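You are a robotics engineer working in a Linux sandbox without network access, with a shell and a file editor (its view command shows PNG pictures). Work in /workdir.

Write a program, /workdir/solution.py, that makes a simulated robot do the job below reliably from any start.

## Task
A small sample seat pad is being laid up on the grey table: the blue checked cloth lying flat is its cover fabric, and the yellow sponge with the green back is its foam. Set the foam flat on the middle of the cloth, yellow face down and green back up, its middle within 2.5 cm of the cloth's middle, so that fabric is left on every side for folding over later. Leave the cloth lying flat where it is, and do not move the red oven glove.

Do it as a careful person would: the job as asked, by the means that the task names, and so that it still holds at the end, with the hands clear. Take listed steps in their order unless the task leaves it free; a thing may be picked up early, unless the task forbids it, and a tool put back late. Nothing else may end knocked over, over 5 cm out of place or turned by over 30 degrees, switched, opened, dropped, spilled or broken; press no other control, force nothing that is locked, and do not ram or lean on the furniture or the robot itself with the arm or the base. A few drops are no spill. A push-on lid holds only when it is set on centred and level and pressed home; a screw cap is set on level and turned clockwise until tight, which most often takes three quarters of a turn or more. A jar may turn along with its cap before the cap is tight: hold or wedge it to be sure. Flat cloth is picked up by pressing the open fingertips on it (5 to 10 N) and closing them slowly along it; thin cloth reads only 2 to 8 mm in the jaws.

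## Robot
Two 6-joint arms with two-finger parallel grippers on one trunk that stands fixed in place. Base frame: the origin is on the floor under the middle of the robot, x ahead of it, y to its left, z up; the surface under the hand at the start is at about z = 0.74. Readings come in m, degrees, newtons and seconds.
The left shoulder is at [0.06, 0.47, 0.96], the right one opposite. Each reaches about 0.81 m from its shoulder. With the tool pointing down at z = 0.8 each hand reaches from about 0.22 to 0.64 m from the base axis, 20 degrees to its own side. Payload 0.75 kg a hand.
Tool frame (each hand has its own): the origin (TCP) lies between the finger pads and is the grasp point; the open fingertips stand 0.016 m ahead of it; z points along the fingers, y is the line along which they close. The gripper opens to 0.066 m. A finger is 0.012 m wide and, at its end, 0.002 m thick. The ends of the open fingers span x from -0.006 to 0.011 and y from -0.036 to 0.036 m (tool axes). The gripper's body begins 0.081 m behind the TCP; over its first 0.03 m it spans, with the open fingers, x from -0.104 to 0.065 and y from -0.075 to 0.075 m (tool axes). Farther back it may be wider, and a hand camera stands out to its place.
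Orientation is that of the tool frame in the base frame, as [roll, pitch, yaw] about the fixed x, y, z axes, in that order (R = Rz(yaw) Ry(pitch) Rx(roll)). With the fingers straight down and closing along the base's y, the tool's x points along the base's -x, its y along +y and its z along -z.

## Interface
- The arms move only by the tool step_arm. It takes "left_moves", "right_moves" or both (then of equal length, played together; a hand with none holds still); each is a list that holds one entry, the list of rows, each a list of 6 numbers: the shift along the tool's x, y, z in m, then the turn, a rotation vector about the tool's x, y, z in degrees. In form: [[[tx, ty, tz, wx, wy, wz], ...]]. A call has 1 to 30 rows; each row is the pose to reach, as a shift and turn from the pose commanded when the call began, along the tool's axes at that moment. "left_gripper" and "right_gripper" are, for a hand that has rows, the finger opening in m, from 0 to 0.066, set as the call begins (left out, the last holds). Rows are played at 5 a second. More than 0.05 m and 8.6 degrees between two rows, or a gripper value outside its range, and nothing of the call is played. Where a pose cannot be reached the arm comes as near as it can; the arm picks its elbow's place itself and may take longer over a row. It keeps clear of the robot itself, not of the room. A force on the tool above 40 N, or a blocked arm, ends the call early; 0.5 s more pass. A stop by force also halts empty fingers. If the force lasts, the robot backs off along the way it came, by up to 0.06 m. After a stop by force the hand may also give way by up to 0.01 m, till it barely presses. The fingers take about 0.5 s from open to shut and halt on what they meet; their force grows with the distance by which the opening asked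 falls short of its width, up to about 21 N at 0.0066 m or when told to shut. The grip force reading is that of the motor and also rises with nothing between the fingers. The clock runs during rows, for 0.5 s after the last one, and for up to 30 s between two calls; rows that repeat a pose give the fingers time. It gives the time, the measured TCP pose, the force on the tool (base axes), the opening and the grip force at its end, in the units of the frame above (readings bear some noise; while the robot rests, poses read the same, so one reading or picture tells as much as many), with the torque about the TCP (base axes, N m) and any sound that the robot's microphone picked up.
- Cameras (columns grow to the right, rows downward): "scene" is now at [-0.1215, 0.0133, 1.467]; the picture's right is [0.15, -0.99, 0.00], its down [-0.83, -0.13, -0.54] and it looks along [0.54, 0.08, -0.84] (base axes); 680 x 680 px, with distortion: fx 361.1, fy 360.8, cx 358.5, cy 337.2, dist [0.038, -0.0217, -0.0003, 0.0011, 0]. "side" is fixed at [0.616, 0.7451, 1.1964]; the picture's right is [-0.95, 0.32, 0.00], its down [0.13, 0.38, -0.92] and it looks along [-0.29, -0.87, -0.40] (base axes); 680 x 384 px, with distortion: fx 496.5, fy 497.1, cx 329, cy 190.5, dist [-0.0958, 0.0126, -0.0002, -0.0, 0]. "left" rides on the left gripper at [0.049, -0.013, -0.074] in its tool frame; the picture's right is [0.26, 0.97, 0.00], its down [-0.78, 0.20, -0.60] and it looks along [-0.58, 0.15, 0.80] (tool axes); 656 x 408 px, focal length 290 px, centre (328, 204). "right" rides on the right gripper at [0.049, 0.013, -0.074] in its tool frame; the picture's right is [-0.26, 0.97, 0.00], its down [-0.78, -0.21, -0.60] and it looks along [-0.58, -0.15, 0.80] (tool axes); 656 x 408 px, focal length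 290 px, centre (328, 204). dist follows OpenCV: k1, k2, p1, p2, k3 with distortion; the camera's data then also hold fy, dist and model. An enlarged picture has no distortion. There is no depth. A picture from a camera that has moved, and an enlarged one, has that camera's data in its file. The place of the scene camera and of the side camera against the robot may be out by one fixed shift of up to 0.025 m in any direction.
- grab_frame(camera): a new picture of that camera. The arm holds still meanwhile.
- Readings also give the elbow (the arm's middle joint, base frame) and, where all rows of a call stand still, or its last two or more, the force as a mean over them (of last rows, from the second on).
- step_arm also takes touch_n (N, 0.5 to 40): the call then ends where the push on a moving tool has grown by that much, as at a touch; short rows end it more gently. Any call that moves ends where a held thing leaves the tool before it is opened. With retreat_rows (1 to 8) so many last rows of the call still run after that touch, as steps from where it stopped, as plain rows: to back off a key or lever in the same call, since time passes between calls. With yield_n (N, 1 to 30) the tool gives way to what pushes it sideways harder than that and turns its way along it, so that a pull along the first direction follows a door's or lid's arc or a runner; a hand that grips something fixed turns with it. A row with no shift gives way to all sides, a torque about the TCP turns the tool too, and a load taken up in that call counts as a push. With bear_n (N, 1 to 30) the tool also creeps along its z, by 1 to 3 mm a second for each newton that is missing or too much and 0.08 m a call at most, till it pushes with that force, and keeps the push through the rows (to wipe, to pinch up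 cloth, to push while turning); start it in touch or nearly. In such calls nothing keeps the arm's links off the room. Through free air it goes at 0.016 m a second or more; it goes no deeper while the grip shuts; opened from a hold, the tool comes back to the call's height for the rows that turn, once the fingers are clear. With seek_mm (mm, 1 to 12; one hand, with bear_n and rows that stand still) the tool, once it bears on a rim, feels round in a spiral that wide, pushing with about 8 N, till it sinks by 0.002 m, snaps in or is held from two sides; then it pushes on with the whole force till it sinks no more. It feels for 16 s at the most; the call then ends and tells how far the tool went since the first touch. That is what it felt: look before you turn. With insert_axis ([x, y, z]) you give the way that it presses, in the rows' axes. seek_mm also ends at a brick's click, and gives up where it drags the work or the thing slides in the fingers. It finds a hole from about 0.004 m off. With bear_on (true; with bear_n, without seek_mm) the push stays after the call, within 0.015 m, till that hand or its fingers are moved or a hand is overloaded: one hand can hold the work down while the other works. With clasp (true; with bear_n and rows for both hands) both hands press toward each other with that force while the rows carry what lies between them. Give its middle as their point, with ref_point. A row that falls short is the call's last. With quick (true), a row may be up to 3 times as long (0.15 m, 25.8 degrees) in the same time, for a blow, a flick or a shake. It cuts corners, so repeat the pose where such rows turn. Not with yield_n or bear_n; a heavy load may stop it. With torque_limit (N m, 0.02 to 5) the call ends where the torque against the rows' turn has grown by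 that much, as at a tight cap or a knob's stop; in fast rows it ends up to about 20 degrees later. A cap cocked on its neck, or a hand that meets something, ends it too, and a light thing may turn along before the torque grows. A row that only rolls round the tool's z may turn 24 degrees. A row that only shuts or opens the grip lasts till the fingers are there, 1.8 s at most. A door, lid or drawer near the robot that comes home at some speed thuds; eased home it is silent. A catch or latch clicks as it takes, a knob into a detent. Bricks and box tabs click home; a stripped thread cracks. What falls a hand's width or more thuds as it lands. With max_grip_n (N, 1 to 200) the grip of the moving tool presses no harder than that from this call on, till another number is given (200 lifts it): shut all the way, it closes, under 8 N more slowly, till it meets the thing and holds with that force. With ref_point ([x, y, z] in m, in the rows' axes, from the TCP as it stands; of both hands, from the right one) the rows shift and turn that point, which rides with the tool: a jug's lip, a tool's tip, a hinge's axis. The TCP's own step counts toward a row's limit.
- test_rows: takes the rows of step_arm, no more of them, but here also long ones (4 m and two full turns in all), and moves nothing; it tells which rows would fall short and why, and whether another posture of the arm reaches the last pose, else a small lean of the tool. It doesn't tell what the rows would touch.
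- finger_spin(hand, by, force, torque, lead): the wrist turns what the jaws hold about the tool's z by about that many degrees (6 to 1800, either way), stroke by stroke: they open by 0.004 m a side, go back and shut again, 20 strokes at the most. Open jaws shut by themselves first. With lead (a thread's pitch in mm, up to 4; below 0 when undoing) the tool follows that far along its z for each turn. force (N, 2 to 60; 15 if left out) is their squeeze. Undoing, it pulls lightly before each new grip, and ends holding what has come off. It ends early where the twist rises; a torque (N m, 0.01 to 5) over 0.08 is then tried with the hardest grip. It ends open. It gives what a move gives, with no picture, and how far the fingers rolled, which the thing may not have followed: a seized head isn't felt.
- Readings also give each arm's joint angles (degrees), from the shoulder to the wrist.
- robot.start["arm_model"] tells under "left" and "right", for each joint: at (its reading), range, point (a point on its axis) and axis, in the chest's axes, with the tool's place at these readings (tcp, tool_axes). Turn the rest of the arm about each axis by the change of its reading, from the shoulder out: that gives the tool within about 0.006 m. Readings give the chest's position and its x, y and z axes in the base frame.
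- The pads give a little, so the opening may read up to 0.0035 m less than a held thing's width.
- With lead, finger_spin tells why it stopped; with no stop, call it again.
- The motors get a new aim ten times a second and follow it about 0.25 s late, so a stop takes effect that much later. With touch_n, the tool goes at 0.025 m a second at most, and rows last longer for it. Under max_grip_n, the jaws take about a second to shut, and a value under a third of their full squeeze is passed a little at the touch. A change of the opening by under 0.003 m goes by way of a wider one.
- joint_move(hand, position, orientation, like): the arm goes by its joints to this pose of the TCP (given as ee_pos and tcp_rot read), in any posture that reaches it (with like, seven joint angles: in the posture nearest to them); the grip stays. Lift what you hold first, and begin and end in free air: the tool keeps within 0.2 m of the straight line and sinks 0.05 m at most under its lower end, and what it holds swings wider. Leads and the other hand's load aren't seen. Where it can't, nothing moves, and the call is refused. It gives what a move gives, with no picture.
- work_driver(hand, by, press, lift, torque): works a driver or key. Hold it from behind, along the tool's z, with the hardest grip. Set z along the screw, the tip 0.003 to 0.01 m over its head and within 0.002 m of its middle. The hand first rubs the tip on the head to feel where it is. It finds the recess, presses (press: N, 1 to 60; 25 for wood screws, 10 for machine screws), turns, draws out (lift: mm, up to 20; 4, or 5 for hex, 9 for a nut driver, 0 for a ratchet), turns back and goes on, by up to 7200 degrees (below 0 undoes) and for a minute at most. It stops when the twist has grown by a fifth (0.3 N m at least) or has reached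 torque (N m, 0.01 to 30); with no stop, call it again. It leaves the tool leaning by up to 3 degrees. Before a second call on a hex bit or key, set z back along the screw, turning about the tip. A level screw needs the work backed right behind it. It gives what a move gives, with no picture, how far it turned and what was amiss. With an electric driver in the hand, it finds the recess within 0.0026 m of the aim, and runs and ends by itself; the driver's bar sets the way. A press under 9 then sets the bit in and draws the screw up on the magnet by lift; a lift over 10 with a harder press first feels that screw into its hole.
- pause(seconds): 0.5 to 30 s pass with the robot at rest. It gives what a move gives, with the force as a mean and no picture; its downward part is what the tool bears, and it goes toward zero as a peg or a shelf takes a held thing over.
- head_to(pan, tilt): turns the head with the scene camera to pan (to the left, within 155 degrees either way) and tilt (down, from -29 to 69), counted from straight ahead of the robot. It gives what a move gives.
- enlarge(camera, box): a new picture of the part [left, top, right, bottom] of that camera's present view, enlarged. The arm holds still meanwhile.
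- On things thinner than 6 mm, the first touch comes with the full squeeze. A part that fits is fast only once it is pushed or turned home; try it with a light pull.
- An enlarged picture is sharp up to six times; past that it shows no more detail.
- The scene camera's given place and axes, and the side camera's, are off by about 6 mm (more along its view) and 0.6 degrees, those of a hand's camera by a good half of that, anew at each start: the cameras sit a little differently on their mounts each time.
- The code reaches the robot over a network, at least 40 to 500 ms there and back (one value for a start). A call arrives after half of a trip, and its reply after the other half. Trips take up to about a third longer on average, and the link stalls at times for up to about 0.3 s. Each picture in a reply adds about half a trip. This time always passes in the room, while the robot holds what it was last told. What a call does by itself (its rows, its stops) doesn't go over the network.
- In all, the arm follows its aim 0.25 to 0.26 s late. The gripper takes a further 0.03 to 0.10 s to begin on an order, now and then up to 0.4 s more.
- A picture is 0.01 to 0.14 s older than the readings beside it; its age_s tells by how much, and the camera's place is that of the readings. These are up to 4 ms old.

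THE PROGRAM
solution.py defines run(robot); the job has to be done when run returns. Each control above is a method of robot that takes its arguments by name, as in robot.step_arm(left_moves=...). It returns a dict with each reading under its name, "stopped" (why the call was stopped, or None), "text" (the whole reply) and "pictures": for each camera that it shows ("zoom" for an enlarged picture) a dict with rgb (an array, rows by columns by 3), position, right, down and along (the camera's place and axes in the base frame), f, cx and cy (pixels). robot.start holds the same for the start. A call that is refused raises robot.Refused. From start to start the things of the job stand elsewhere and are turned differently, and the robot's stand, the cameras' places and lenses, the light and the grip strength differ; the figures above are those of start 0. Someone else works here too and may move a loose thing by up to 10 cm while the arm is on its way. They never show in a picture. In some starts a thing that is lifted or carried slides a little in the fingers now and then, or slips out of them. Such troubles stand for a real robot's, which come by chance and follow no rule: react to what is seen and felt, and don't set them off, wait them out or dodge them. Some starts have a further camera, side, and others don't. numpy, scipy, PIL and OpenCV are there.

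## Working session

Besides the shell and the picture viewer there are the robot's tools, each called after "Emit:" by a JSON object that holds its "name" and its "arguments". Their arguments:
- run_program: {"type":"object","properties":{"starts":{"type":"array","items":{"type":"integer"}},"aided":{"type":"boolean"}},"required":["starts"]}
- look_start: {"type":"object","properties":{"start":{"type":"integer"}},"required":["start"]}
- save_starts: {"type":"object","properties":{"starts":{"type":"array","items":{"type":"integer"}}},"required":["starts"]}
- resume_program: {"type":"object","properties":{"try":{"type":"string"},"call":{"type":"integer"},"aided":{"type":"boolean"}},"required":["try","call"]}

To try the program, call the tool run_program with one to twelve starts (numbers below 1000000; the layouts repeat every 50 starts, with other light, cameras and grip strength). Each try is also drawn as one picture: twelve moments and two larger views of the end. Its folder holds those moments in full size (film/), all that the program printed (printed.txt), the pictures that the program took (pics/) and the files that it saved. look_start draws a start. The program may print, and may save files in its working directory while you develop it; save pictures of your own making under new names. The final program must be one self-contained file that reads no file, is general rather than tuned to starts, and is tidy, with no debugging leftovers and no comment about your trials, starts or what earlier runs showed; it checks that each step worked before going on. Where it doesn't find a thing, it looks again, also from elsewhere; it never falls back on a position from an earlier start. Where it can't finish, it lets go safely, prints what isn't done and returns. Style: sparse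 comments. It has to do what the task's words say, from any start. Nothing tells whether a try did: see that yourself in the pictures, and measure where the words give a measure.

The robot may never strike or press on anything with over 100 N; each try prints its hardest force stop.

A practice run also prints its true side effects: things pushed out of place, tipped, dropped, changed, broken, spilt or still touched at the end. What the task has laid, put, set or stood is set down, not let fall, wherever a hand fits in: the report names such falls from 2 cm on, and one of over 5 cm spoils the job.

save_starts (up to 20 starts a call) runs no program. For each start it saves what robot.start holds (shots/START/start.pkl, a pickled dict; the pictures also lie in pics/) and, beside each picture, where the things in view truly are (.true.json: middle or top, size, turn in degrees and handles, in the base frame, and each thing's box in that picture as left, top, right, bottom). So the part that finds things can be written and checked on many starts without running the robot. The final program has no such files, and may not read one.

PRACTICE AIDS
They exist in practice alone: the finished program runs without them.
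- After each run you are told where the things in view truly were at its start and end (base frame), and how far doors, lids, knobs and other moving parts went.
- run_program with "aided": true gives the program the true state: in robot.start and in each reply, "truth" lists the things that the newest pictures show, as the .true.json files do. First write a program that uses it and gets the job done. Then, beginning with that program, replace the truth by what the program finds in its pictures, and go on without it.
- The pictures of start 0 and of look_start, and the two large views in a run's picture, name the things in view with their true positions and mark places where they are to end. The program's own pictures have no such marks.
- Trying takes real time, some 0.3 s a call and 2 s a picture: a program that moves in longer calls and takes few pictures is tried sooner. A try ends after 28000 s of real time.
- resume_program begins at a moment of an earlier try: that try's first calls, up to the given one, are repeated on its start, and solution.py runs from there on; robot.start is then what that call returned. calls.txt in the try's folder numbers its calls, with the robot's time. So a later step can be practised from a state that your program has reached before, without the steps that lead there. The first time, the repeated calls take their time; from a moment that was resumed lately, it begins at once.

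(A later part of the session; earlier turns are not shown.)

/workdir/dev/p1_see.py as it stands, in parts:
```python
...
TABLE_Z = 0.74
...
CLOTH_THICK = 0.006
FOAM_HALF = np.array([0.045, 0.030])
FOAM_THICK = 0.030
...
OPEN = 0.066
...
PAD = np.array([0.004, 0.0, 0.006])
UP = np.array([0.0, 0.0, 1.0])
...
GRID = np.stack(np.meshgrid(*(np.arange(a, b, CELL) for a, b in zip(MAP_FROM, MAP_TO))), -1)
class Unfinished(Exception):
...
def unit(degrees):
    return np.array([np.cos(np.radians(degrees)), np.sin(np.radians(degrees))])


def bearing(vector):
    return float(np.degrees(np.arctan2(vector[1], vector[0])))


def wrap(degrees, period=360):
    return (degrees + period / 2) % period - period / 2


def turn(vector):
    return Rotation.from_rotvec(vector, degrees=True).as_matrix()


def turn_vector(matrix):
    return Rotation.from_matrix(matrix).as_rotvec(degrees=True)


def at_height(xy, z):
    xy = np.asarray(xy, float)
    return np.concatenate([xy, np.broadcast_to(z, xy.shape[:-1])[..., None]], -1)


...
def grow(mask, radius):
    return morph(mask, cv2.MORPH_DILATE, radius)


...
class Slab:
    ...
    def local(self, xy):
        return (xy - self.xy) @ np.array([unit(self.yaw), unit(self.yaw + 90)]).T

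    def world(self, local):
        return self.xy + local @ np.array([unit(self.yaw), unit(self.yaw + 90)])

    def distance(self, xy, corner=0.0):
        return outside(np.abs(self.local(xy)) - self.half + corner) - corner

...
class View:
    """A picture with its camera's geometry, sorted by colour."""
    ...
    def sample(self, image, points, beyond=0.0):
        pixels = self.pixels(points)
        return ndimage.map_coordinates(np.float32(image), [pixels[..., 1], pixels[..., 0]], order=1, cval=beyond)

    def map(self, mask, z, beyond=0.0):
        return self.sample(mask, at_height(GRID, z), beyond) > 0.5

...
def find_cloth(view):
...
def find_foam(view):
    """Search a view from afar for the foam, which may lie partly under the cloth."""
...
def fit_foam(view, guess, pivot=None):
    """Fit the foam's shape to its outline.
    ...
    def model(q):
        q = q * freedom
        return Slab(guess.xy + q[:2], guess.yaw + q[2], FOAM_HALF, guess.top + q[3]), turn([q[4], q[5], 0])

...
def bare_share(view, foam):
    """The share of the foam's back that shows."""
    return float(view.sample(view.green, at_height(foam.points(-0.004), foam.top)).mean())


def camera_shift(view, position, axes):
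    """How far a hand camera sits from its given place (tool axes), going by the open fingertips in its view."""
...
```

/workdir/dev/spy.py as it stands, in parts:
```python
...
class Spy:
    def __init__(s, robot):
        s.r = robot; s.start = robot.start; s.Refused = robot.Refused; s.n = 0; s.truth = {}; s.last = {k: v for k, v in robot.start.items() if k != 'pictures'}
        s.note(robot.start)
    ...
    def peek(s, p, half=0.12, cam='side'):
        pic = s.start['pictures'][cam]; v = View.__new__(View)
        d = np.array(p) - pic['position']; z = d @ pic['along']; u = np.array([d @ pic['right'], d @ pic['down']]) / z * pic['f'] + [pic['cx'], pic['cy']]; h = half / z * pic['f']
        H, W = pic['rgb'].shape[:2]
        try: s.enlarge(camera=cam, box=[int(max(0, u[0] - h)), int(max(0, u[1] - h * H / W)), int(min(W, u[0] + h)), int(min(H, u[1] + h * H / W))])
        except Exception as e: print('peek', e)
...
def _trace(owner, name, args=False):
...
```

```bash
cd /workdir && sed -i 's/^FOAM_HALF = .*/FOAM_HALF = np.array([0.045, 0.0305])/; s/^FOAM_THICK = .*/FOAM_THICK = 0.031/' dev/p1_see.py && cat > dev/p2_arm.py <<'E'


def tool_axes(facing, tilt):
    """Fingers down, the hand camera toward the bearing `facing`, the wrist leaning that way by `tilt`."""
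    return Rotation.from_euler("ZXY", [facing, 180, -tilt], degrees=True).as_matrix()


def tool_pose(xy, z, facing, tilt, part=PAD):
    """The TCP's pose that brings that part of the fingers to the place."""
    axes = tool_axes(facing, tilt)
    return at_height(xy, z) - axes @ part, axes


class Arm:
    UPPER, FORE, HAND = 0.306, 0.300, 0.200
    LOWEST_ELBOW = 9.0
    # How far friction makes each moving joint trail its aim.
    JOINT_LAG = np.radians([0.17, 1.0, 0.47, 0.3, 0.25, 0.28])

    def __init__(self, robot, readings, name):
        self.robot, self.readings, self.name = robot, readings, name
        self.model = readings["arm_model"][name]
        self.shoulder = np.add(readings["chest position"], self.model["point"][1])
        side = np.sign(self.shoulder[1])
        self.parked = np.array([0.33, 0.38 * side, 0.98]), tool_axes(110 * side, 0)
        self.lag = np.zeros(6)
        self.lean = np.eye(3)
        self.camera_shift = None

    @property
    def position(self):
        return np.array(self.readings[f"{self.name}_ee_pos"], float)

    @property
    def read_axes(self):
        return Rotation.from_euler("xyz", self.readings[f"{self.name}_tcp_rot"], degrees=True).as_matrix()

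    @property
    def axes(self):
        return self.lean @ self.read_axes

    @property
    def joints(self):
        return np.radians(np.delete(self.readings[f"{self.name}_joint angles"], 2))

    @property
    def opening(self):
        return self.readings[f"{self.name}_gripper_width"]

    def place_of(self, part):
        return self.position + self.axes @ part

    def reaches(self, position, axes, spare=0.02):
        wrist = position - self.HAND * axes[:, 2] - self.shoulder
        span = np.array([np.hypot(*wrist[:2]), wrist[2]])
        stretch = np.linalg.norm(span - self.UPPER * unit(max(self.LOWEST_ELBOW, bearing(span))))
        roll = wrap(bearing(axes[:, 0]) - bearing(-wrist))
        return stretch < self.FORE - spare and span[0] > 0.2 and wrist[0] > 0.15 and abs(roll) < 125

    def jacobian(self, joints):
        rotation, shift, axes, points = np.eye(3), np.zeros(3), [], []
        links = (np.delete(self.model[key], 2, 0) for key in ("axis", "point", "at"))
        for angle, axis, point, at in zip(np.degrees(joints), *links):
            axes.append(rotation @ axis)
            points.append(rotation @ point + shift)
            rotation = rotation @ turn(axis * (angle - at))
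            shift = points[-1] - rotation @ point
        return np.hstack([np.cross(axes, rotation @ self.model["tcp"] + shift - points), axes]).T

    def joint_change(self, joints, shift, twist):
        return np.linalg.lstsq(self.jacobian(joints), np.r_[shift, np.radians(twist)], rcond=0.005)[0]

    def rows(self, position, axes, speed):
        """Rows along a straight line, each aimed ahead by the lag of the joints that it moves."""
        shift, twist = position - self.position, turn_vector(self.lean.T @ axes @ self.read_axes.T)
        count = int(np.clip(max(np.linalg.norm(shift) * 5 / speed, np.linalg.norm(twist) / 7) + 1, 1, 22))
        joints = self.joints
        first = self.jacobian(joints) @ self.lag
        frame = turn(np.degrees(first[3:])) @ self.read_axes
        rows = [np.zeros(6)]
        for done in np.linspace(0, 1, count + 1):
            change = self.joint_change(joints, shift / count, twist / count)
            joints = joints + change * (done > 0)
            self.lag = np.clip(self.lag + 20 * count * change, -self.JOINT_LAG, self.JOINT_LAG)
            lead = self.jacobian(joints) @ self.lag
            aim = turn(np.degrees(lead[3:])) @ turn(twist * done) @ self.read_axes
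            row = np.r_[frame.T @ (shift * done + lead[:3] - first[:3]), turn_vector(frame.T @ aim)]
            step = row - rows[-1]
            parts = int(max(np.linalg.norm(step[:3]) / 0.049, np.linalg.norm(step[3:]) / 8.5)) + 1
            rows.extend(np.linspace(rows[-1], row, parts + 1)[1:])
        return np.array(rows[1:31]).tolist()

    def play(self, rows, opening=None, **options):
        if opening is not None:
            options[f"{self.name}_gripper"] = opening
        self.readings.update(self.robot.step_arm(**{f"{self.name}_moves": [rows]}, **options))
        if self.readings["stopped"]:
            self.lag = np.zeros(6)
        return not self.readings["stopped"]

    def move(self, position, axes=None, speed=0.15, within=0.03, **options):
        """Move straight, and again while still not within that distance. False after a stop."""
        axes = self.axes if axes is None else axes
        for _ in range(3):
            if not self.play(self.rows(position, axes, speed), **options):
                return False
            off_turn = np.linalg.norm(turn_vector(axes @ self.axes.T))
            if np.linalg.norm(position - self.position) < within and off_turn < 8:
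                return True
        return np.linalg.norm(position - self.position) < 0.03

    def rise(self, z, speed=0.15):
        if self.position[2] < z - 0.015:
            self.move(at_height(self.position[:2], z), speed=speed)

    def set_fingers(self, opening):
        self.play([[0.0] * 6] * 3, opening)

    def look(self):
        view = View(self.robot.grab_frame(camera=self.name)["pictures"][self.name])
        if self.camera_shift is None and self.opening > OPEN - 0.001:
            self.camera_shift = camera_shift(view, self.position, self.read_axes)
        if self.camera_shift is not None:
            view.origin += self.read_axes @ self.camera_shift
        return view

    def see_foam(self, guess):
        foam, lean = fit_foam(self.look(), guess, self.position)
        if foam is not None:
            self.lean = turn((turn_vector(self.lean) + turn_vector(lean)) / 2)
        return foam
E
cat > dev/p3_job.py <<'E'


SQUEEZE = 0.042
GRIP_DEPTH = 0.011
CLEAR_Z = TABLE_Z + 0.12


@dataclass
class Scene:
    view: View
    cloth: Slab
    foam: Slab
    bare: float
    glove: np.ndarray

    @property
    def off_middle(self):
        return float(np.linalg.norm(self.foam.xy - self.cloth.xy))

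    @property
    def foam_on_cloth(self):
        return self.foam is not None and self.bare > 0.9 and self.cloth.distance(self.foam.points()).max() < 0

    @property
    def foam_free(self):
        return self.foam_on_cloth or self.bare > 0.9

    def glove_gap(self, xy):
        return np.linalg.norm(self.glove[:, None] - np.reshape(xy, (-1, 2)), axis=-1).min(initial=1.0)


@dataclass
class Carry:
    """One pick and place; facings as in tool_axes."""
    cost: float
    arm: Arm
    facing: float
    tilt: float
    goal: np.ndarray
    goal_facing: float


class Job:
    def __init__(self, robot):
        self.robot = robot
        self.readings = dict(robot.start)
        self.arms = [Arm(robot, self.readings, name) for name in ("left", "right")]

    def park(self):
        for arm in self.arms:
            arm.rise(CLEAR_Z)
        for _ in range(2):
            away = [arm for arm in self.arms if np.linalg.norm(arm.position - arm.parked[0]) > 0.04]
            if not away:
                return
            moves = {arm.name: arm.rows(*arm.parked, 0.2) for arm in away}
            count = max(map(len, moves.values()))
            self.readings.update(self.robot.step_arm(
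                **{f"{name}_moves": [rows + rows[-1:] * (count - len(rows))] for name, rows in moves.items()},
                **{f"{name}_gripper": OPEN for name in moves}))

    def close_up(self, view, points):
        pixels = view.pixels(at_height(points, TABLE_Z + 0.01))
        box = np.clip([pixels.min(0) - 15, pixels.max(0) + 15], 0, view.rgb.shape[1::-1])
        return View(self.robot.enlarge(camera="scene", box=box.astype(int).ravel().tolist())["pictures"]["zoom"])

    def survey(self):
        """Look at the table with the hands out of the way, turning the head until cloth and foam are seen."""
        self.park()
        scene = None
        for pan in (None, 35, -35, 0):
            if pan is not None:
                self.readings.update(self.robot.head_to(pan=pan, tilt=55))
            view = View(self.robot.grab_frame(camera="scene")["pictures"]["scene"])
            cloth, foam = find_cloth(view), find_foam(view)
            if cloth is None or view.sample(np.ones_like(view.value), at_height(cloth.points(0.02), cloth.top)).min() < 0.5:
                continue
            glove = GRID[view.map(view.red, TABLE_Z + 0.02)][::5]
            view = self.close_up(view, np.vstack([thing.points(0.02) for thing in (cloth, foam) if thing]))
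            cloth, foam = find_cloth(view) or cloth, find_foam(view)
            scene = Scene(view, cloth, foam, bare_share(view, foam) if foam else 0.0, glove)
            if scene.foam_on_cloth:
                scene.foam = fit_foam(view, replace(foam, top=foam.top + CLOTH_THICK))[0]
            if scene.foam:
                break
        if scene is None:
            raise Unfinished("the cloth was not found")
        return scene

    def carries(self, arm, start, yaw, goal, goal_yaws):
        z = TABLE_Z + FOAM_THICK - GRIP_DEPTH
        for facing, goal_facing, tilt in product((yaw, yaw + 180), goal_yaws, (0, 10, 20, 30)):
            swing = abs(wrap(goal_facing - facing))
            if swing < 100 and all(arm.reaches(*tool_pose(xy, z + lift, way, tilt))
                                   for xy, way in ((start, facing), (goal, goal_facing)) for lift in (0, 0.08)):
                yield Carry(tilt + 0.4 * swing, arm, facing, tilt, goal, goal_facing)

    def plan_carry(self, scene):
        """Straight to the cloth's middle if one hand can, else to a free spot that the other hand reaches."""
        cloth, foam = scene.cloth, scene.foam
        square = cloth.yaw + np.arange(0, 360, 90)
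        plans = [plan for arm in self.arms for plan in self.carries(arm, foam.xy, foam.yaw, cloth.xy, square)]
        if not plans:
            on_table = cv2.convexHull(np.float32(np.vstack([cloth.points(), foam.points()])))
            for spot in GRID[::10, ::10].reshape(-1, 2):
                if cv2.pointPolygonTest(on_table, spot, True) < 0.03 or scene.glove_gap(spot) < 0.085:
                    continue
                for giver, taker in permutations(self.arms):
                    for plan in self.carries(giver, foam.xy, foam.yaw, spot, square):
                        over = cloth.distance(replace(foam, xy=spot, yaw=plan.goal_facing).points())
                        onward = [min((other.cost for other in self.carries(taker, spot + slip, plan.goal_facing, cloth.xy, square)), default=np.inf)
                                  for slip in (0, 0.02 * unit(bearing(spot - taker.shoulder[:2])))]
                        if (over.min() > 0.02 or over.max() < -0.02) and max(onward) < np.inf:
                            plans.append(replace(plan, cost=plan.cost + max(onward) + 20 * np.linalg.norm(spot - cloth.xy)))
        if not plans:
            raise Unfinished("no hand can bring the foam to the cloth's middle")
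        return min(plans, key=lambda plan: plan.cost)

    def line_up(self, arm, foam, tilt, stations):
        """Close in by the hand camera through stations (along the foam, height over its back).

        Returns the foam as that arm sees it, or None if it is lost from sight or has been moved.
        """
        for index, (along, height) in enumerate(stations + stations[-1:] * 4):
            pose = tool_pose(foam.world([along, 0]), foam.top + height, foam.yaw, tilt)
            if not arm.move(*pose, speed=0.08 if index else 0.2):
                return None
            seen = arm.see_foam(foam)
            if seen is None or np.linalg.norm(seen.xy - foam.xy) > (0.015 if index else 0.05):
                return None
            foam = seen
            off = foam.local(arm.place_of(PAD)[:2]) - [along, 0]
            askew = wrap(bearing(arm.axes[:, 1]) + 90 - foam.yaw)
            if index >= len(stations) - 1 and abs(off[0]) < 0.005 and abs(off[1]) < 0.0012 and abs(askew) < 2.5:
                break
        return foam

    def grip(self, arm):
        arm.set_fingers(SQUEEZE)
        return self.holds(arm)

    def holds(self, arm):
        view = arm.look()
        between = np.array([arm.place_of(PAD + [0, y, 0]) for y in np.linspace(-0.012, 0.012, 7)])
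        return arm.opening > SQUEEZE + 0.0007 and view.sample(grow(view.green | view.yellow, 4), between).mean() > 0.6

    def pick(self, arm, foam, tilt):
        foam = self.line_up(arm, foam, tilt, [(0.01 + 0.001 * tilt, 0.085), (0, 0.04), (0, 0.02)])
        if foam is None:
            return None
        if not arm.move(*tool_pose(foam.xy, foam.top - GRIP_DEPTH, foam.yaw, tilt), speed=0.04):
            return None
        if self.grip(arm):
            return foam
        arm.set_fingers(OPEN)
        return None

    def bring(self, arm, position, axes, speed):
        """Move with the foam in the fingers. Soft foam can set off a false stop, so look before giving up."""
        for _ in range(3):
            arrived = arm.move(position, axes, speed=speed, within=0.008)
            if not self.holds(arm):
                return False
            if arrived:
                return True
        return False

    def carry(self, scene):
        plan = self.plan_carry(scene)
        arm = plan.arm
        foam = self.pick(arm, replace(scene.foam, yaw=plan.facing), plan.tilt)
        if foam is None:
            return
        goal = plan.goal + foam.xy - scene.foam.xy
        goal_facing = plan.goal_facing + foam.yaw - plan.facing
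        table_z = arm.place_of(PAD)[2] - CLOTH_THICK * scene.foam_on_cloth
        set_z = table_z + CLOTH_THICK * (scene.cloth.distance(plan.goal) < 0) - 0.002
        over_glove = scene.glove_gap(np.linspace(scene.foam.xy, plan.goal, 20)) < 0.05
        high_z = table_z + (0.045 if over_glove else 0.028)
        if (self.bring(arm, *tool_pose(foam.xy, high_z, foam.yaw, plan.tilt), 0.06)
                and self.bring(arm, *tool_pose(goal, high_z, goal_facing, plan.tilt), 0.1)):
            arm.move(*tool_pose(goal, set_z, goal_facing, plan.tilt), speed=0.04)
        self.set_down(arm, set_z)

    def set_down(self, arm, z):
        for _ in range(3):
            short = arm.place_of(PAD)[2] - z
            if short < 0.003 or not self.holds(arm):
                break
            arm.move(arm.position - short * UP, speed=0.04)
        arm.set_fingers(OPEN)

    def draw_out(self, scene):
        """Take the foam by the end that shows and slide it out from under the cloth's edge."""
        cloth, tilt = scene.cloth, 45
        ends = [replace(scene.foam, yaw=scene.foam.yaw + half_turn) for half_turn in (0, 180)]
        foam = max(ends, key=lambda end: cloth.distance(end.world([0.1, 0])))
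        pull = next(d for d in np.arange(0.03, 0.4, 0.005) if cloth.distance(foam.points() + d * unit(foam.yaw)).min() > 0.03)
        hold = FOAM_HALF[0] - 0.02
        arms = [arm for arm in self.arms if all(arm.reaches(*tool_pose(foam.world([hold + d, 0]), foam.top, foam.yaw, tilt)) for d in (0, pull))]
        if not arms:
            raise Unfinished("the foam is under the cloth and out of reach")
        arm = arms[0]
        foam = self.line_up(arm, foam, tilt, [(0.11, 0.06), (0.08, 0.02), (0.068, -GRIP_DEPTH + 0.003)])
        if foam is None:
            return
        z = foam.top - GRIP_DEPTH
        if not arm.move(*tool_pose(foam.world([hold, 0]), z, foam.yaw, tilt), speed=0.04):
            return
        if self.grip(arm):
            self.bring(arm, *tool_pose(foam.world([hold + pull, 0]), z + 0.002, foam.yaw, tilt), 0.04)
        arm.set_fingers(OPEN)
        arm.move(arm.position + at_height(0.04 * unit(foam.yaw), 0.01), speed=0.08)

    def work(self):
        for _ in range(8):
            scene = self.survey()
            if scene.foam is None:
                raise Unfinished("the foam was not found")
            if scene.foam_on_cloth and scene.off_middle < 0.014:
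                return
            if scene.foam_free:
                self.carry(scene)
            else:
                self.draw_out(scene)
        raise Unfinished("the foam is not on the cloth's middle")


def run(robot):
    job = Job(robot)
    try:
        job.work()
        print("Done: the foam lies on the middle of the cloth.")
    except Unfinished as reason:
        print(f"Not done: {reason}.")
E
sed -i 's/^from dataclasses import.*/&\nfrom itertools import permutations, product/' dev/p1_see.py
cat > dev/spy2.py <<'E'


for _n in ('carry', 'draw_out', 'line_up', 'holds', 'set_down'):
    _trace(Job, _n, _n != 'holds')
_pc = Job.plan_carry
def _pc2(s, sc):
    t = _time.process_time(); p = _pc(s, sc); print('PLAN', p.arm.name, round(p.facing), p.tilt, p.goal, round(p.goal_facing), f'cpu {_time.process_time() - t:.1f}'); return p
Job.plan_carry = _pc2
_sf = Arm.see_foam
def _sf2(s, g):
    f = _sf(s, g)
    if f: print('     pad at', f.local(s.place_of(PAD)[:2]), 'height %.4f' % (s.place_of(PAD)[2] - f.top))
    return f
Arm.see_foam = _sf2
_mv = Arm.move
def _mv2(s, p, *a, **k):
    r = _mv(s, p, *a, **k); print('     move err mm', ((s.position - p) * 1000).round(1)); return r
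Arm.move = _mv2
_st = Arm.set_fingers
def _st2(s, o):
    r = _st(s, o); s.robot.peek(s.position, .2); return r
Arm.set_fingers = _st2
_run = run
def run(robot):
    _run(Spy(robot)); print('\n' * 1500 + '.' )
E
cat > dev/mk.sh <<'E'
cd /workdir; cat dev/p1_see.py dev/p2_arm.py dev/p3_job.py "$@" > solution.py; python3 -m py_compile solution.py; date
E
sh dev/mk.sh dev/spy.py dev/spy2.py
cat > dev/t2.py <<'E'
import sys,pickle,glob,json,time
exec(''.join(open(f'dev/{n}.py').read() for n in('p1_see','p2_arm','p3_job')))
for s in range(50):
    d=pickle.load(open(f'shots/{s}/start.pkl','rb'))
    class R: start=d
    j=Job(R);v=View(d['pictures']['scene']);c,f=find_cloth(v),find_foam(v)
    if not f: print(s,'hidden');continue
    sc=Scene(v,c,f,bare_share(v,f),GRID[v.map(v.red,.76)][::5]);t=time.time()
    try:p=j.plan_carry(sc);print(s,sc.foam_free,p.arm.name,round(p.facing),p.tilt,'direct' if p.goal is c.xy else p.goal,round(p.goal_facing),round(p.cost),'%.1f'%(time.time()-t))
    except Unfinished as e:print(s,e)
E
python3 dev/t2.py
```

```text
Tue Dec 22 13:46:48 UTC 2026
0 True right 269 0 direct 271 1 0.0
1 True left 90 20 direct 90 20 0.0
2 False right 270 0 direct 270 0 0.0
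3 True left 90 10 direct 90 10 0.0
4 True left 90 20 direct 90 20 0.0
5 True right 269 20 direct 270 20 0.0
6 False right 270 0 direct 270 0 0.0
7 False right 271 0 direct 269 1 0.0
8 False right 265 20 direct 269 22 0.0
9 True left 90 0 [0.31 0.06] 90 14 2.5
10 False right 268 0 direct 270 1 0.0
11 True left 89 20 direct 90 20 0.0
12 True left 90 10 [ 0.35 -0.06] 90 12 2.6
13 True left 90 20 direct 90 20 0.0
14 False left 90 20 direct 88 21 0.0
15 True left 89 30 direct 90 30 0.0
16 True left 92 20 direct 89 21 0.0
17 True left 90 10 [ 0.35 -0.06] 90 11 2.7
18 hidden
19 True left 90 0 [3.90000000e-01 5.55111512e-16] 92 16 1.0
20 True left 91 20 direct 91 20 0.0
21 True left 91 20 direct 90 20 0.0
22 True right 270 30 direct 271 30 0.0
23 True right 270 10 direct 271 10 0.0
24 True right 270 20 direct 270 20 0.0
25 hidden
26 True right 270 10 direct 270 10 0.0
27 True right 270 30 direct 180 66 0.0
28 False right 270 20 direct 269 20 0.0
29 True left 90 0 [0.31 0.02] 91 4 3.7
30 True left 90 30 direct 90 30 0.0
31 True right 269 10 direct 271 11 0.0
32 hidden
33 True right 269 10 direct 270 10 0.0
34 True left 90 30 direct 90 30 0.0
35 True left 89 20 direct 90 20 0.0
36 True left 90 20 [ 0.33 -0.1 ] 91 22 1.4
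37 True left 91 0 [0.33 0.04] 90 14 1.9
38 True left 89 0 [0.27 0.04] 92 6 0.9
39 True right 269 30 direct 270 30 0.0
40 True left 90 30 direct 90 30 0.0
41 True left 90 0 [3.50000000e-01 5.55111512e-16] 90 4 1.6
42 True right 271 30 direct 270 30 0.0
43 True left 90 0 [3.50000000e-01 5.55111512e-16] 91 5 1.5
44 True right 269 10 direct 271 11 0.0
45 True left 89 10 [ 0.31 -0.08] 90 12 2.3
46 False right 269 0 direct 270 0 0.0
47 True right 270 20 direct 270 20 0.0
48 True left 90 20 direct 90 20 0.0
49 False right 267 0 direct 270 1 0.0
```

```bash
cd /workdir && cat dev/p1_see.py
```

```text
"""Set the foam (a sponge), green back up, on the middle of the checked cloth."""
from dataclasses import dataclass, replace
from itertools import permutations, product

import cv2
import numpy as np
from scipy import ndimage
from scipy.optimize import least_squares
from scipy.spatial.transform import Rotation

TABLE_Z = 0.74
CLOTH_HALF = np.array([0.165, 0.115])
CLOTH_THICK = 0.006
FOAM_HALF = np.array([0.045, 0.0305])
FOAM_THICK = 0.031
FOAM_BACK = 0.007
FOAM_CORNER = 0.008
OPEN = 0.066
TIP = np.array([0.004, 0.0, 0.016])
PAD = np.array([0.004, 0.0, 0.006])
UP = np.array([0.0, 0.0, 1.0])

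# Maps are views from above of this part of the room; rows run along y, columns along x.
MAP_FROM = np.array([0.05, -0.60])
MAP_TO = np.array([0.90, 0.70])
CELL = 0.002
GRID = np.stack(np.meshgrid(*(np.arange(a, b, CELL) for a, b in zip(MAP_FROM, MAP_TO))), -1)


class Unfinished(Exception):
    pass


def unit(degrees):
    return np.array([np.cos(np.radians(degrees)), np.sin(np.radians(degrees))])


def bearing(vector):
    return float(np.degrees(np.arctan2(vector[1], vector[0])))


def wrap(degrees, period=360):
    return (degrees + period / 2) % period - period / 2


def turn(vector):
    return Rotation.from_rotvec(vector, degrees=True).as_matrix()


def turn_vector(matrix):
    return Rotation.from_matrix(matrix).as_rotvec(degrees=True)


def at_height(xy, z):
    xy = np.asarray(xy, float)
    return np.concatenate([xy, np.broadcast_to(z, xy.shape[:-1])[..., None]], -1)


def morph(mask, operation, radius):
    kernel = cv2.getStructuringElement(cv2.MORPH_ELLIPSE, (2 * round(radius) + 1,) * 2)
    return cv2.morphologyEx(mask.astype(np.uint8), operation, kernel) > 0


def grow(mask, radius):
    return morph(mask, cv2.MORPH_DILATE, radius)


def largest(mask):
    labels, count = ndimage.label(mask)
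    return labels == 1 + np.bincount(labels.ravel())[1:].argmax() if count else mask


def rim(mask):
    return mask & ~ndimage.binary_erosion(mask, border_value=1)


def outside(excess):
    """Signed distance from a box, given how far a point lies beyond each of its faces."""
    return np.linalg.norm(np.maximum(excess, 0), axis=-1) + np.minimum(excess.max(-1), 0)


@dataclass
class Slab:
    """A level, oblong thing; yaw is the bearing of its long side."""
    xy: np.ndarray
    yaw: float
    half: np.ndarray
    top: float

    def local(self, xy):
        return (xy - self.xy) @ np.array([unit(self.yaw), unit(self.yaw + 90)]).T

    def world(self, local):
        return self.xy + local @ np.array([unit(self.yaw), unit(self.yaw + 90)])

    def distance(self, xy, corner=0.0):
        return outside(np.abs(self.local(xy)) - self.half + corner) - corner

    def points(self, margin=0.0):
        steps = np.linspace(-1, 1, 15)
        return self.world(np.stack(np.meshgrid(steps, steps), -1).reshape(-1, 2) * (self.half + margin))


class View:
    """A picture with its camera's geometry, sorted by colour."""

    def __init__(self, picture):
        self.origin = np.array(picture["position"], float)
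        self.axes = np.array([picture[key] for key in ("right", "down", "along")], float).T
        self.lens = np.array([[picture["f"], 0, picture["cx"] - 0.5],
                              [0, picture.get("fy", picture["f"]), picture["cy"] - 0.5], [0, 0, 1]])
        self.rgb = np.ascontiguousarray(picture["rgb"], np.uint8)
        if picture.get("dist") is not None:
            self.rgb = cv2.undistort(self.rgb, self.lens, np.array(picture["dist"], float))
        self.sort_colours()

    def sort_colours(self):
        image = cv2.GaussianBlur(self.rgb.astype(np.float32), (0, 0), 0.8)
        some = image[::4, ::4].reshape(-1, 3)
        low = some.min(1)
        pale = some[(low >= 0.5 * some.max(1)) & (low >= 0.6 * np.percentile(low, 95))]
        image /= np.median(pale if len(pale) else some, 0) + 1
        hue, saturation, self.value = cv2.split(cv2.cvtColor(image, cv2.COLOR_RGB2HSV))
        r, g, b = cv2.split(image)

        def colour(middle, spread, least_saturation, least_chroma, strength):
            core = ((abs(wrap(hue - middle)) < spread) & (saturation > least_saturation)
                    & (saturation * self.value > least_chroma))
            core = morph(core, cv2.MORPH_OPEN, 1)
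            nearby = cv2.blur(strength * core, (9, 9)) / (cv2.blur(np.float32(core), (9, 9)) + 1e-6)
            return grow(core, 3) & (strength > 0.5 * nearby)

        self.green = colour(130, 35, 0.28, 0.03, g - np.maximum(r, b))
        self.yellow = colour(50, 12, 0.36, 0.12, np.minimum(r, g) - b)
        self.blue = colour(223, 12, 0.45, 0.15, b - np.maximum(r, g))
        self.red = colour(0, 12, 0.6, 0.15, r - np.maximum(g, b))
        self.dark = (self.value < 0.42) & ~(self.green | self.yellow | self.blue | self.red)

    def pixels(self, points):
        seen = (points - self.origin) @ self.axes @ self.lens.T
        return seen[..., :2] / np.maximum(seen[..., 2:], 1e-6)

    def rays(self, pixels):
        rays = at_height(pixels, 1.0) @ np.linalg.inv(self.lens).T @ self.axes.T
        return rays / np.linalg.norm(rays, axis=-1, keepdims=True)

    def sample(self, image, points, beyond=0.0):
        pixels = self.pixels(points)
        return ndimage.map_coordinates(np.float32(image), [pixels[..., 1], pixels[..., 0]], order=1, cval=beyond)

    def map(self, mask, z, beyond=0.0):
        return self.sample(mask, at_height(GRID, z), beyond) > 0.5

    def cloth_map(self, z):
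        return largest(morph(self.map(self.blue, z), cv2.MORPH_CLOSE, 0.016 / CELL))


def find_cloth(view):
    z = TABLE_Z + CLOTH_THICK
    mask = ndimage.binary_fill_holes(view.cloth_map(z))
    if mask.sum() * CELL ** 2 < 2 * CLOTH_HALF.prod():
        return None
    unseen = grow(morph(view.map(view.dark, z, 1.0), cv2.MORPH_OPEN, 4), 6)
    hull = cv2.convexHull(np.argwhere(mask)[:, ::-1].astype(np.int32))
    edge = rim(cv2.fillConvexPoly(np.zeros(mask.shape, np.uint8), hull, 1) > 0)
    edge = GRID[edge & grow(mask, 2) & ~unseen & ~grow(view.map(view.red, z), 10)]
    if len(edge) < 50:
        return None
    middle, _, yaw = cv2.minAreaRect(np.float32(GRID[mask] * 1000))
    fits = [least_squares(lambda q: Slab(q[:2], q[2], CLOTH_HALF, z).distance(edge),
                          [middle[0] / 1000, middle[1] / 1000, guess],
                          x_scale=[0.01, 0.01, 3], loss="soft_l1", f_scale=0.005) for guess in (yaw, yaw + 90)]
    best = min(fits, key=lambda fit: fit.cost).x
    return Slab(best[:2], wrap(best[2], 180), CLOTH_HALF, z)


def find_foam(view):
    """Search a view from afar for the foam, which may lie partly under the cloth."""
    top = TABLE_Z + FOAM_THICK
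    green, yellow = view.map(view.green, top), view.map(view.yellow, top)
    seen = largest(grow(green | yellow, 3)) & (green | yellow)
    if seen.sum() < 30:
        return None
    open_table = ~(seen | view.cloth_map(top) | morph(view.map(view.dark, top, 1.0), cv2.MORPH_OPEN, 4))
    row, column = np.argwhere(seen).mean(0).astype(int)
    near = np.s_[max(row - 80, 0):row + 80, max(column - 80, 0):column + 80]
    on_back = np.float32(2.0 * green - yellow - open_table)[near]
    on_side = np.float32(2.0 * yellow + green - open_table)[near]
    slant = (view.origin[:2] - GRID[row, column]) * FOAM_THICK / (view.origin[2] - TABLE_Z)
    patch = np.stack(np.meshgrid(*[np.arange(-45, 46) * CELL] * 2), -1)
    best, foam = -np.inf, None
    for yaw in range(0, 180, 5):
        layers = [Slab(slant * k, yaw, FOAM_HALF, top).distance(patch, FOAM_CORNER) < 0 for k in (0, 0.5, 1)]
        score = (cv2.filter2D(on_back, -1, np.float32(layers[0]))
                 + cv2.filter2D(on_side, -1, np.float32((layers[1] | layers[2]) & ~layers[0])))
        if score.max() > best:
            best = score.max()
            foam = Slab(GRID[near].reshape(-1, 2)[score.argmax()], yaw, FOAM_HALF, top)
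    return fit_foam(view, foam)[0]


def ray_gaps(origin, rays, foam, depth):
    """By how much each ray misses the foam's top `depth` metres; negative where it runs through them."""
    def gap(lengths):
        points = origin + rays[:, None] * lengths[..., None]
        excess = np.stack([foam.distance(points[..., :2], FOAM_CORNER),
                           abs(points[..., 2] - foam.top + depth / 2) - depth / 2], -1)
        return outside(excess + 0.002) - 0.002

    lengths = (rays @ (at_height(foam.xy, foam.top) - origin))[:, None]
    for span in (0.06, 0.015, 0.004, 0.001):
        tried = lengths + np.linspace(-span, span, 9)
        gaps = gap(tried)
        lengths = np.take_along_axis(tried, gaps.argmin(1)[:, None], 1)
    return gaps.min(1)


def fit_foam(view, guess, pivot=None):
    """Fit the foam's shape to its outline.

    For a hand camera, pivot is the TCP: the foam's height and the hand's unread lean about it are fitted too.
    Returns the foam and the lean, or None twice.
    """
    green = ndimage.binary_fill_holes(view.green)
    whole = morph(green | view.yellow, cv2.MORPH_CLOSE, 3)
    whole = ndimage.binary_fill_holes(largest(grow(whole, 5)) & whole)
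    outlines = []
    for mask, depth in ((green & whole, FOAM_BACK), (whole, FOAM_THICK)):
        pixels = np.argwhere(rim(mask))[:, ::-1]
        if len(pixels) > 20:
            outlines.append((view.rays(pixels[::1 + len(pixels) // 90 * 2]), depth))
    if not outlines:
        return None, None
    centre = view.origin if pivot is None else pivot
    freedom = np.array([0.03, 0.03, 5.0] + ([0.0] * 3 if pivot is None else [0.004, 2.5, 2.5]))

    def model(q):
        q = q * freedom
        return Slab(guess.xy + q[:2], guess.yaw + q[2], FOAM_HALF, guess.top + q[3]), turn([q[4], q[5], 0])

    def gaps(q):
        foam, lean = model(q)
        origin = centre + lean @ (view.origin - centre)
        return np.concatenate([ray_gaps(origin, rays @ lean.T, foam, depth) for rays, depth in outlines])

    def misfit(q, blur):
        # An outline well inside the shape is only the edge of something in front of it.
        gap = gaps(q) / blur
        return np.r_[gap / np.sqrt(1 + np.where(gap < 0, gap ** 2, gap / 2)), q]

    q = np.zeros(6)
    for blur in (0.004, 0.001):
        q = least_squares(misfit, q, args=(blur,), max_nfev=15, xtol=1e-3, ftol=1e-3).x
    gap = gaps(q)
    if np.mean(gap > 0.004) > 0.1 or np.mean(abs(gap) < 0.002) < 0.25:
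        return None, None
    return model(q)


def bare_share(view, foam):
    """The share of the foam's back that shows."""
    return float(view.sample(view.green, at_height(foam.points(-0.004), foam.top)).mean())


def camera_shift(view, position, axes):
    """How far a hand camera sits from its given place (tool axes), going by the open fingertips in its view."""
    brightness = np.log(view.value + 0.1)
    shifts = np.stack(np.meshgrid(*[np.arange(-32, 32.1, 0.5)] * 2), -1).reshape(-1, 1, 2)
    camera_side = np.sign((view.origin - position) @ axes[:, 1])
    tips, found = [], []
    for side in (-1, 1):
        ridge = (0.0225, -0.021) if side == camera_side else (0.0157, -0.0106)
        outline = np.array([[x, side * OPEN / 2, z] for x, z in (ridge, (0.0088, 0.016), (0, 0.016), (-0.004, -0.008))])
        outline = position + outline @ axes.T
        corners = view.pixels(outline)
        edge, normals = [], []
        for a, b in zip(corners, corners[1:]):
            normal = unit(bearing(b - a) + 90)
            edge.extend(np.linspace(a, b, 14)[1:-1])
            normals.extend([1.5 * normal * np.sign(normal @ (a - corners.mean(0)))] * 12)
        outer, inner = (ndimage.map_coordinates(brightness, (shifts + edge + way * np.array(normals)).T[::-1],
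                                                order=1, mode="nearest") for way in (1, -1))
        score = np.sqrt(np.maximum(outer - inner, 0)).mean(0)
        if score.max() < 0.5:
            return None
        tips.append(outline[1:3].mean(0))
        found.append(view.pixels(tips[-1]) + shifts[score.argmax(), 0])
    return least_squares(lambda q: np.r_[(view.pixels(np.array(tips) - axes @ q) - found).ravel(), q / 0.004],
                         np.zeros(3), x_scale=0.001).x
```

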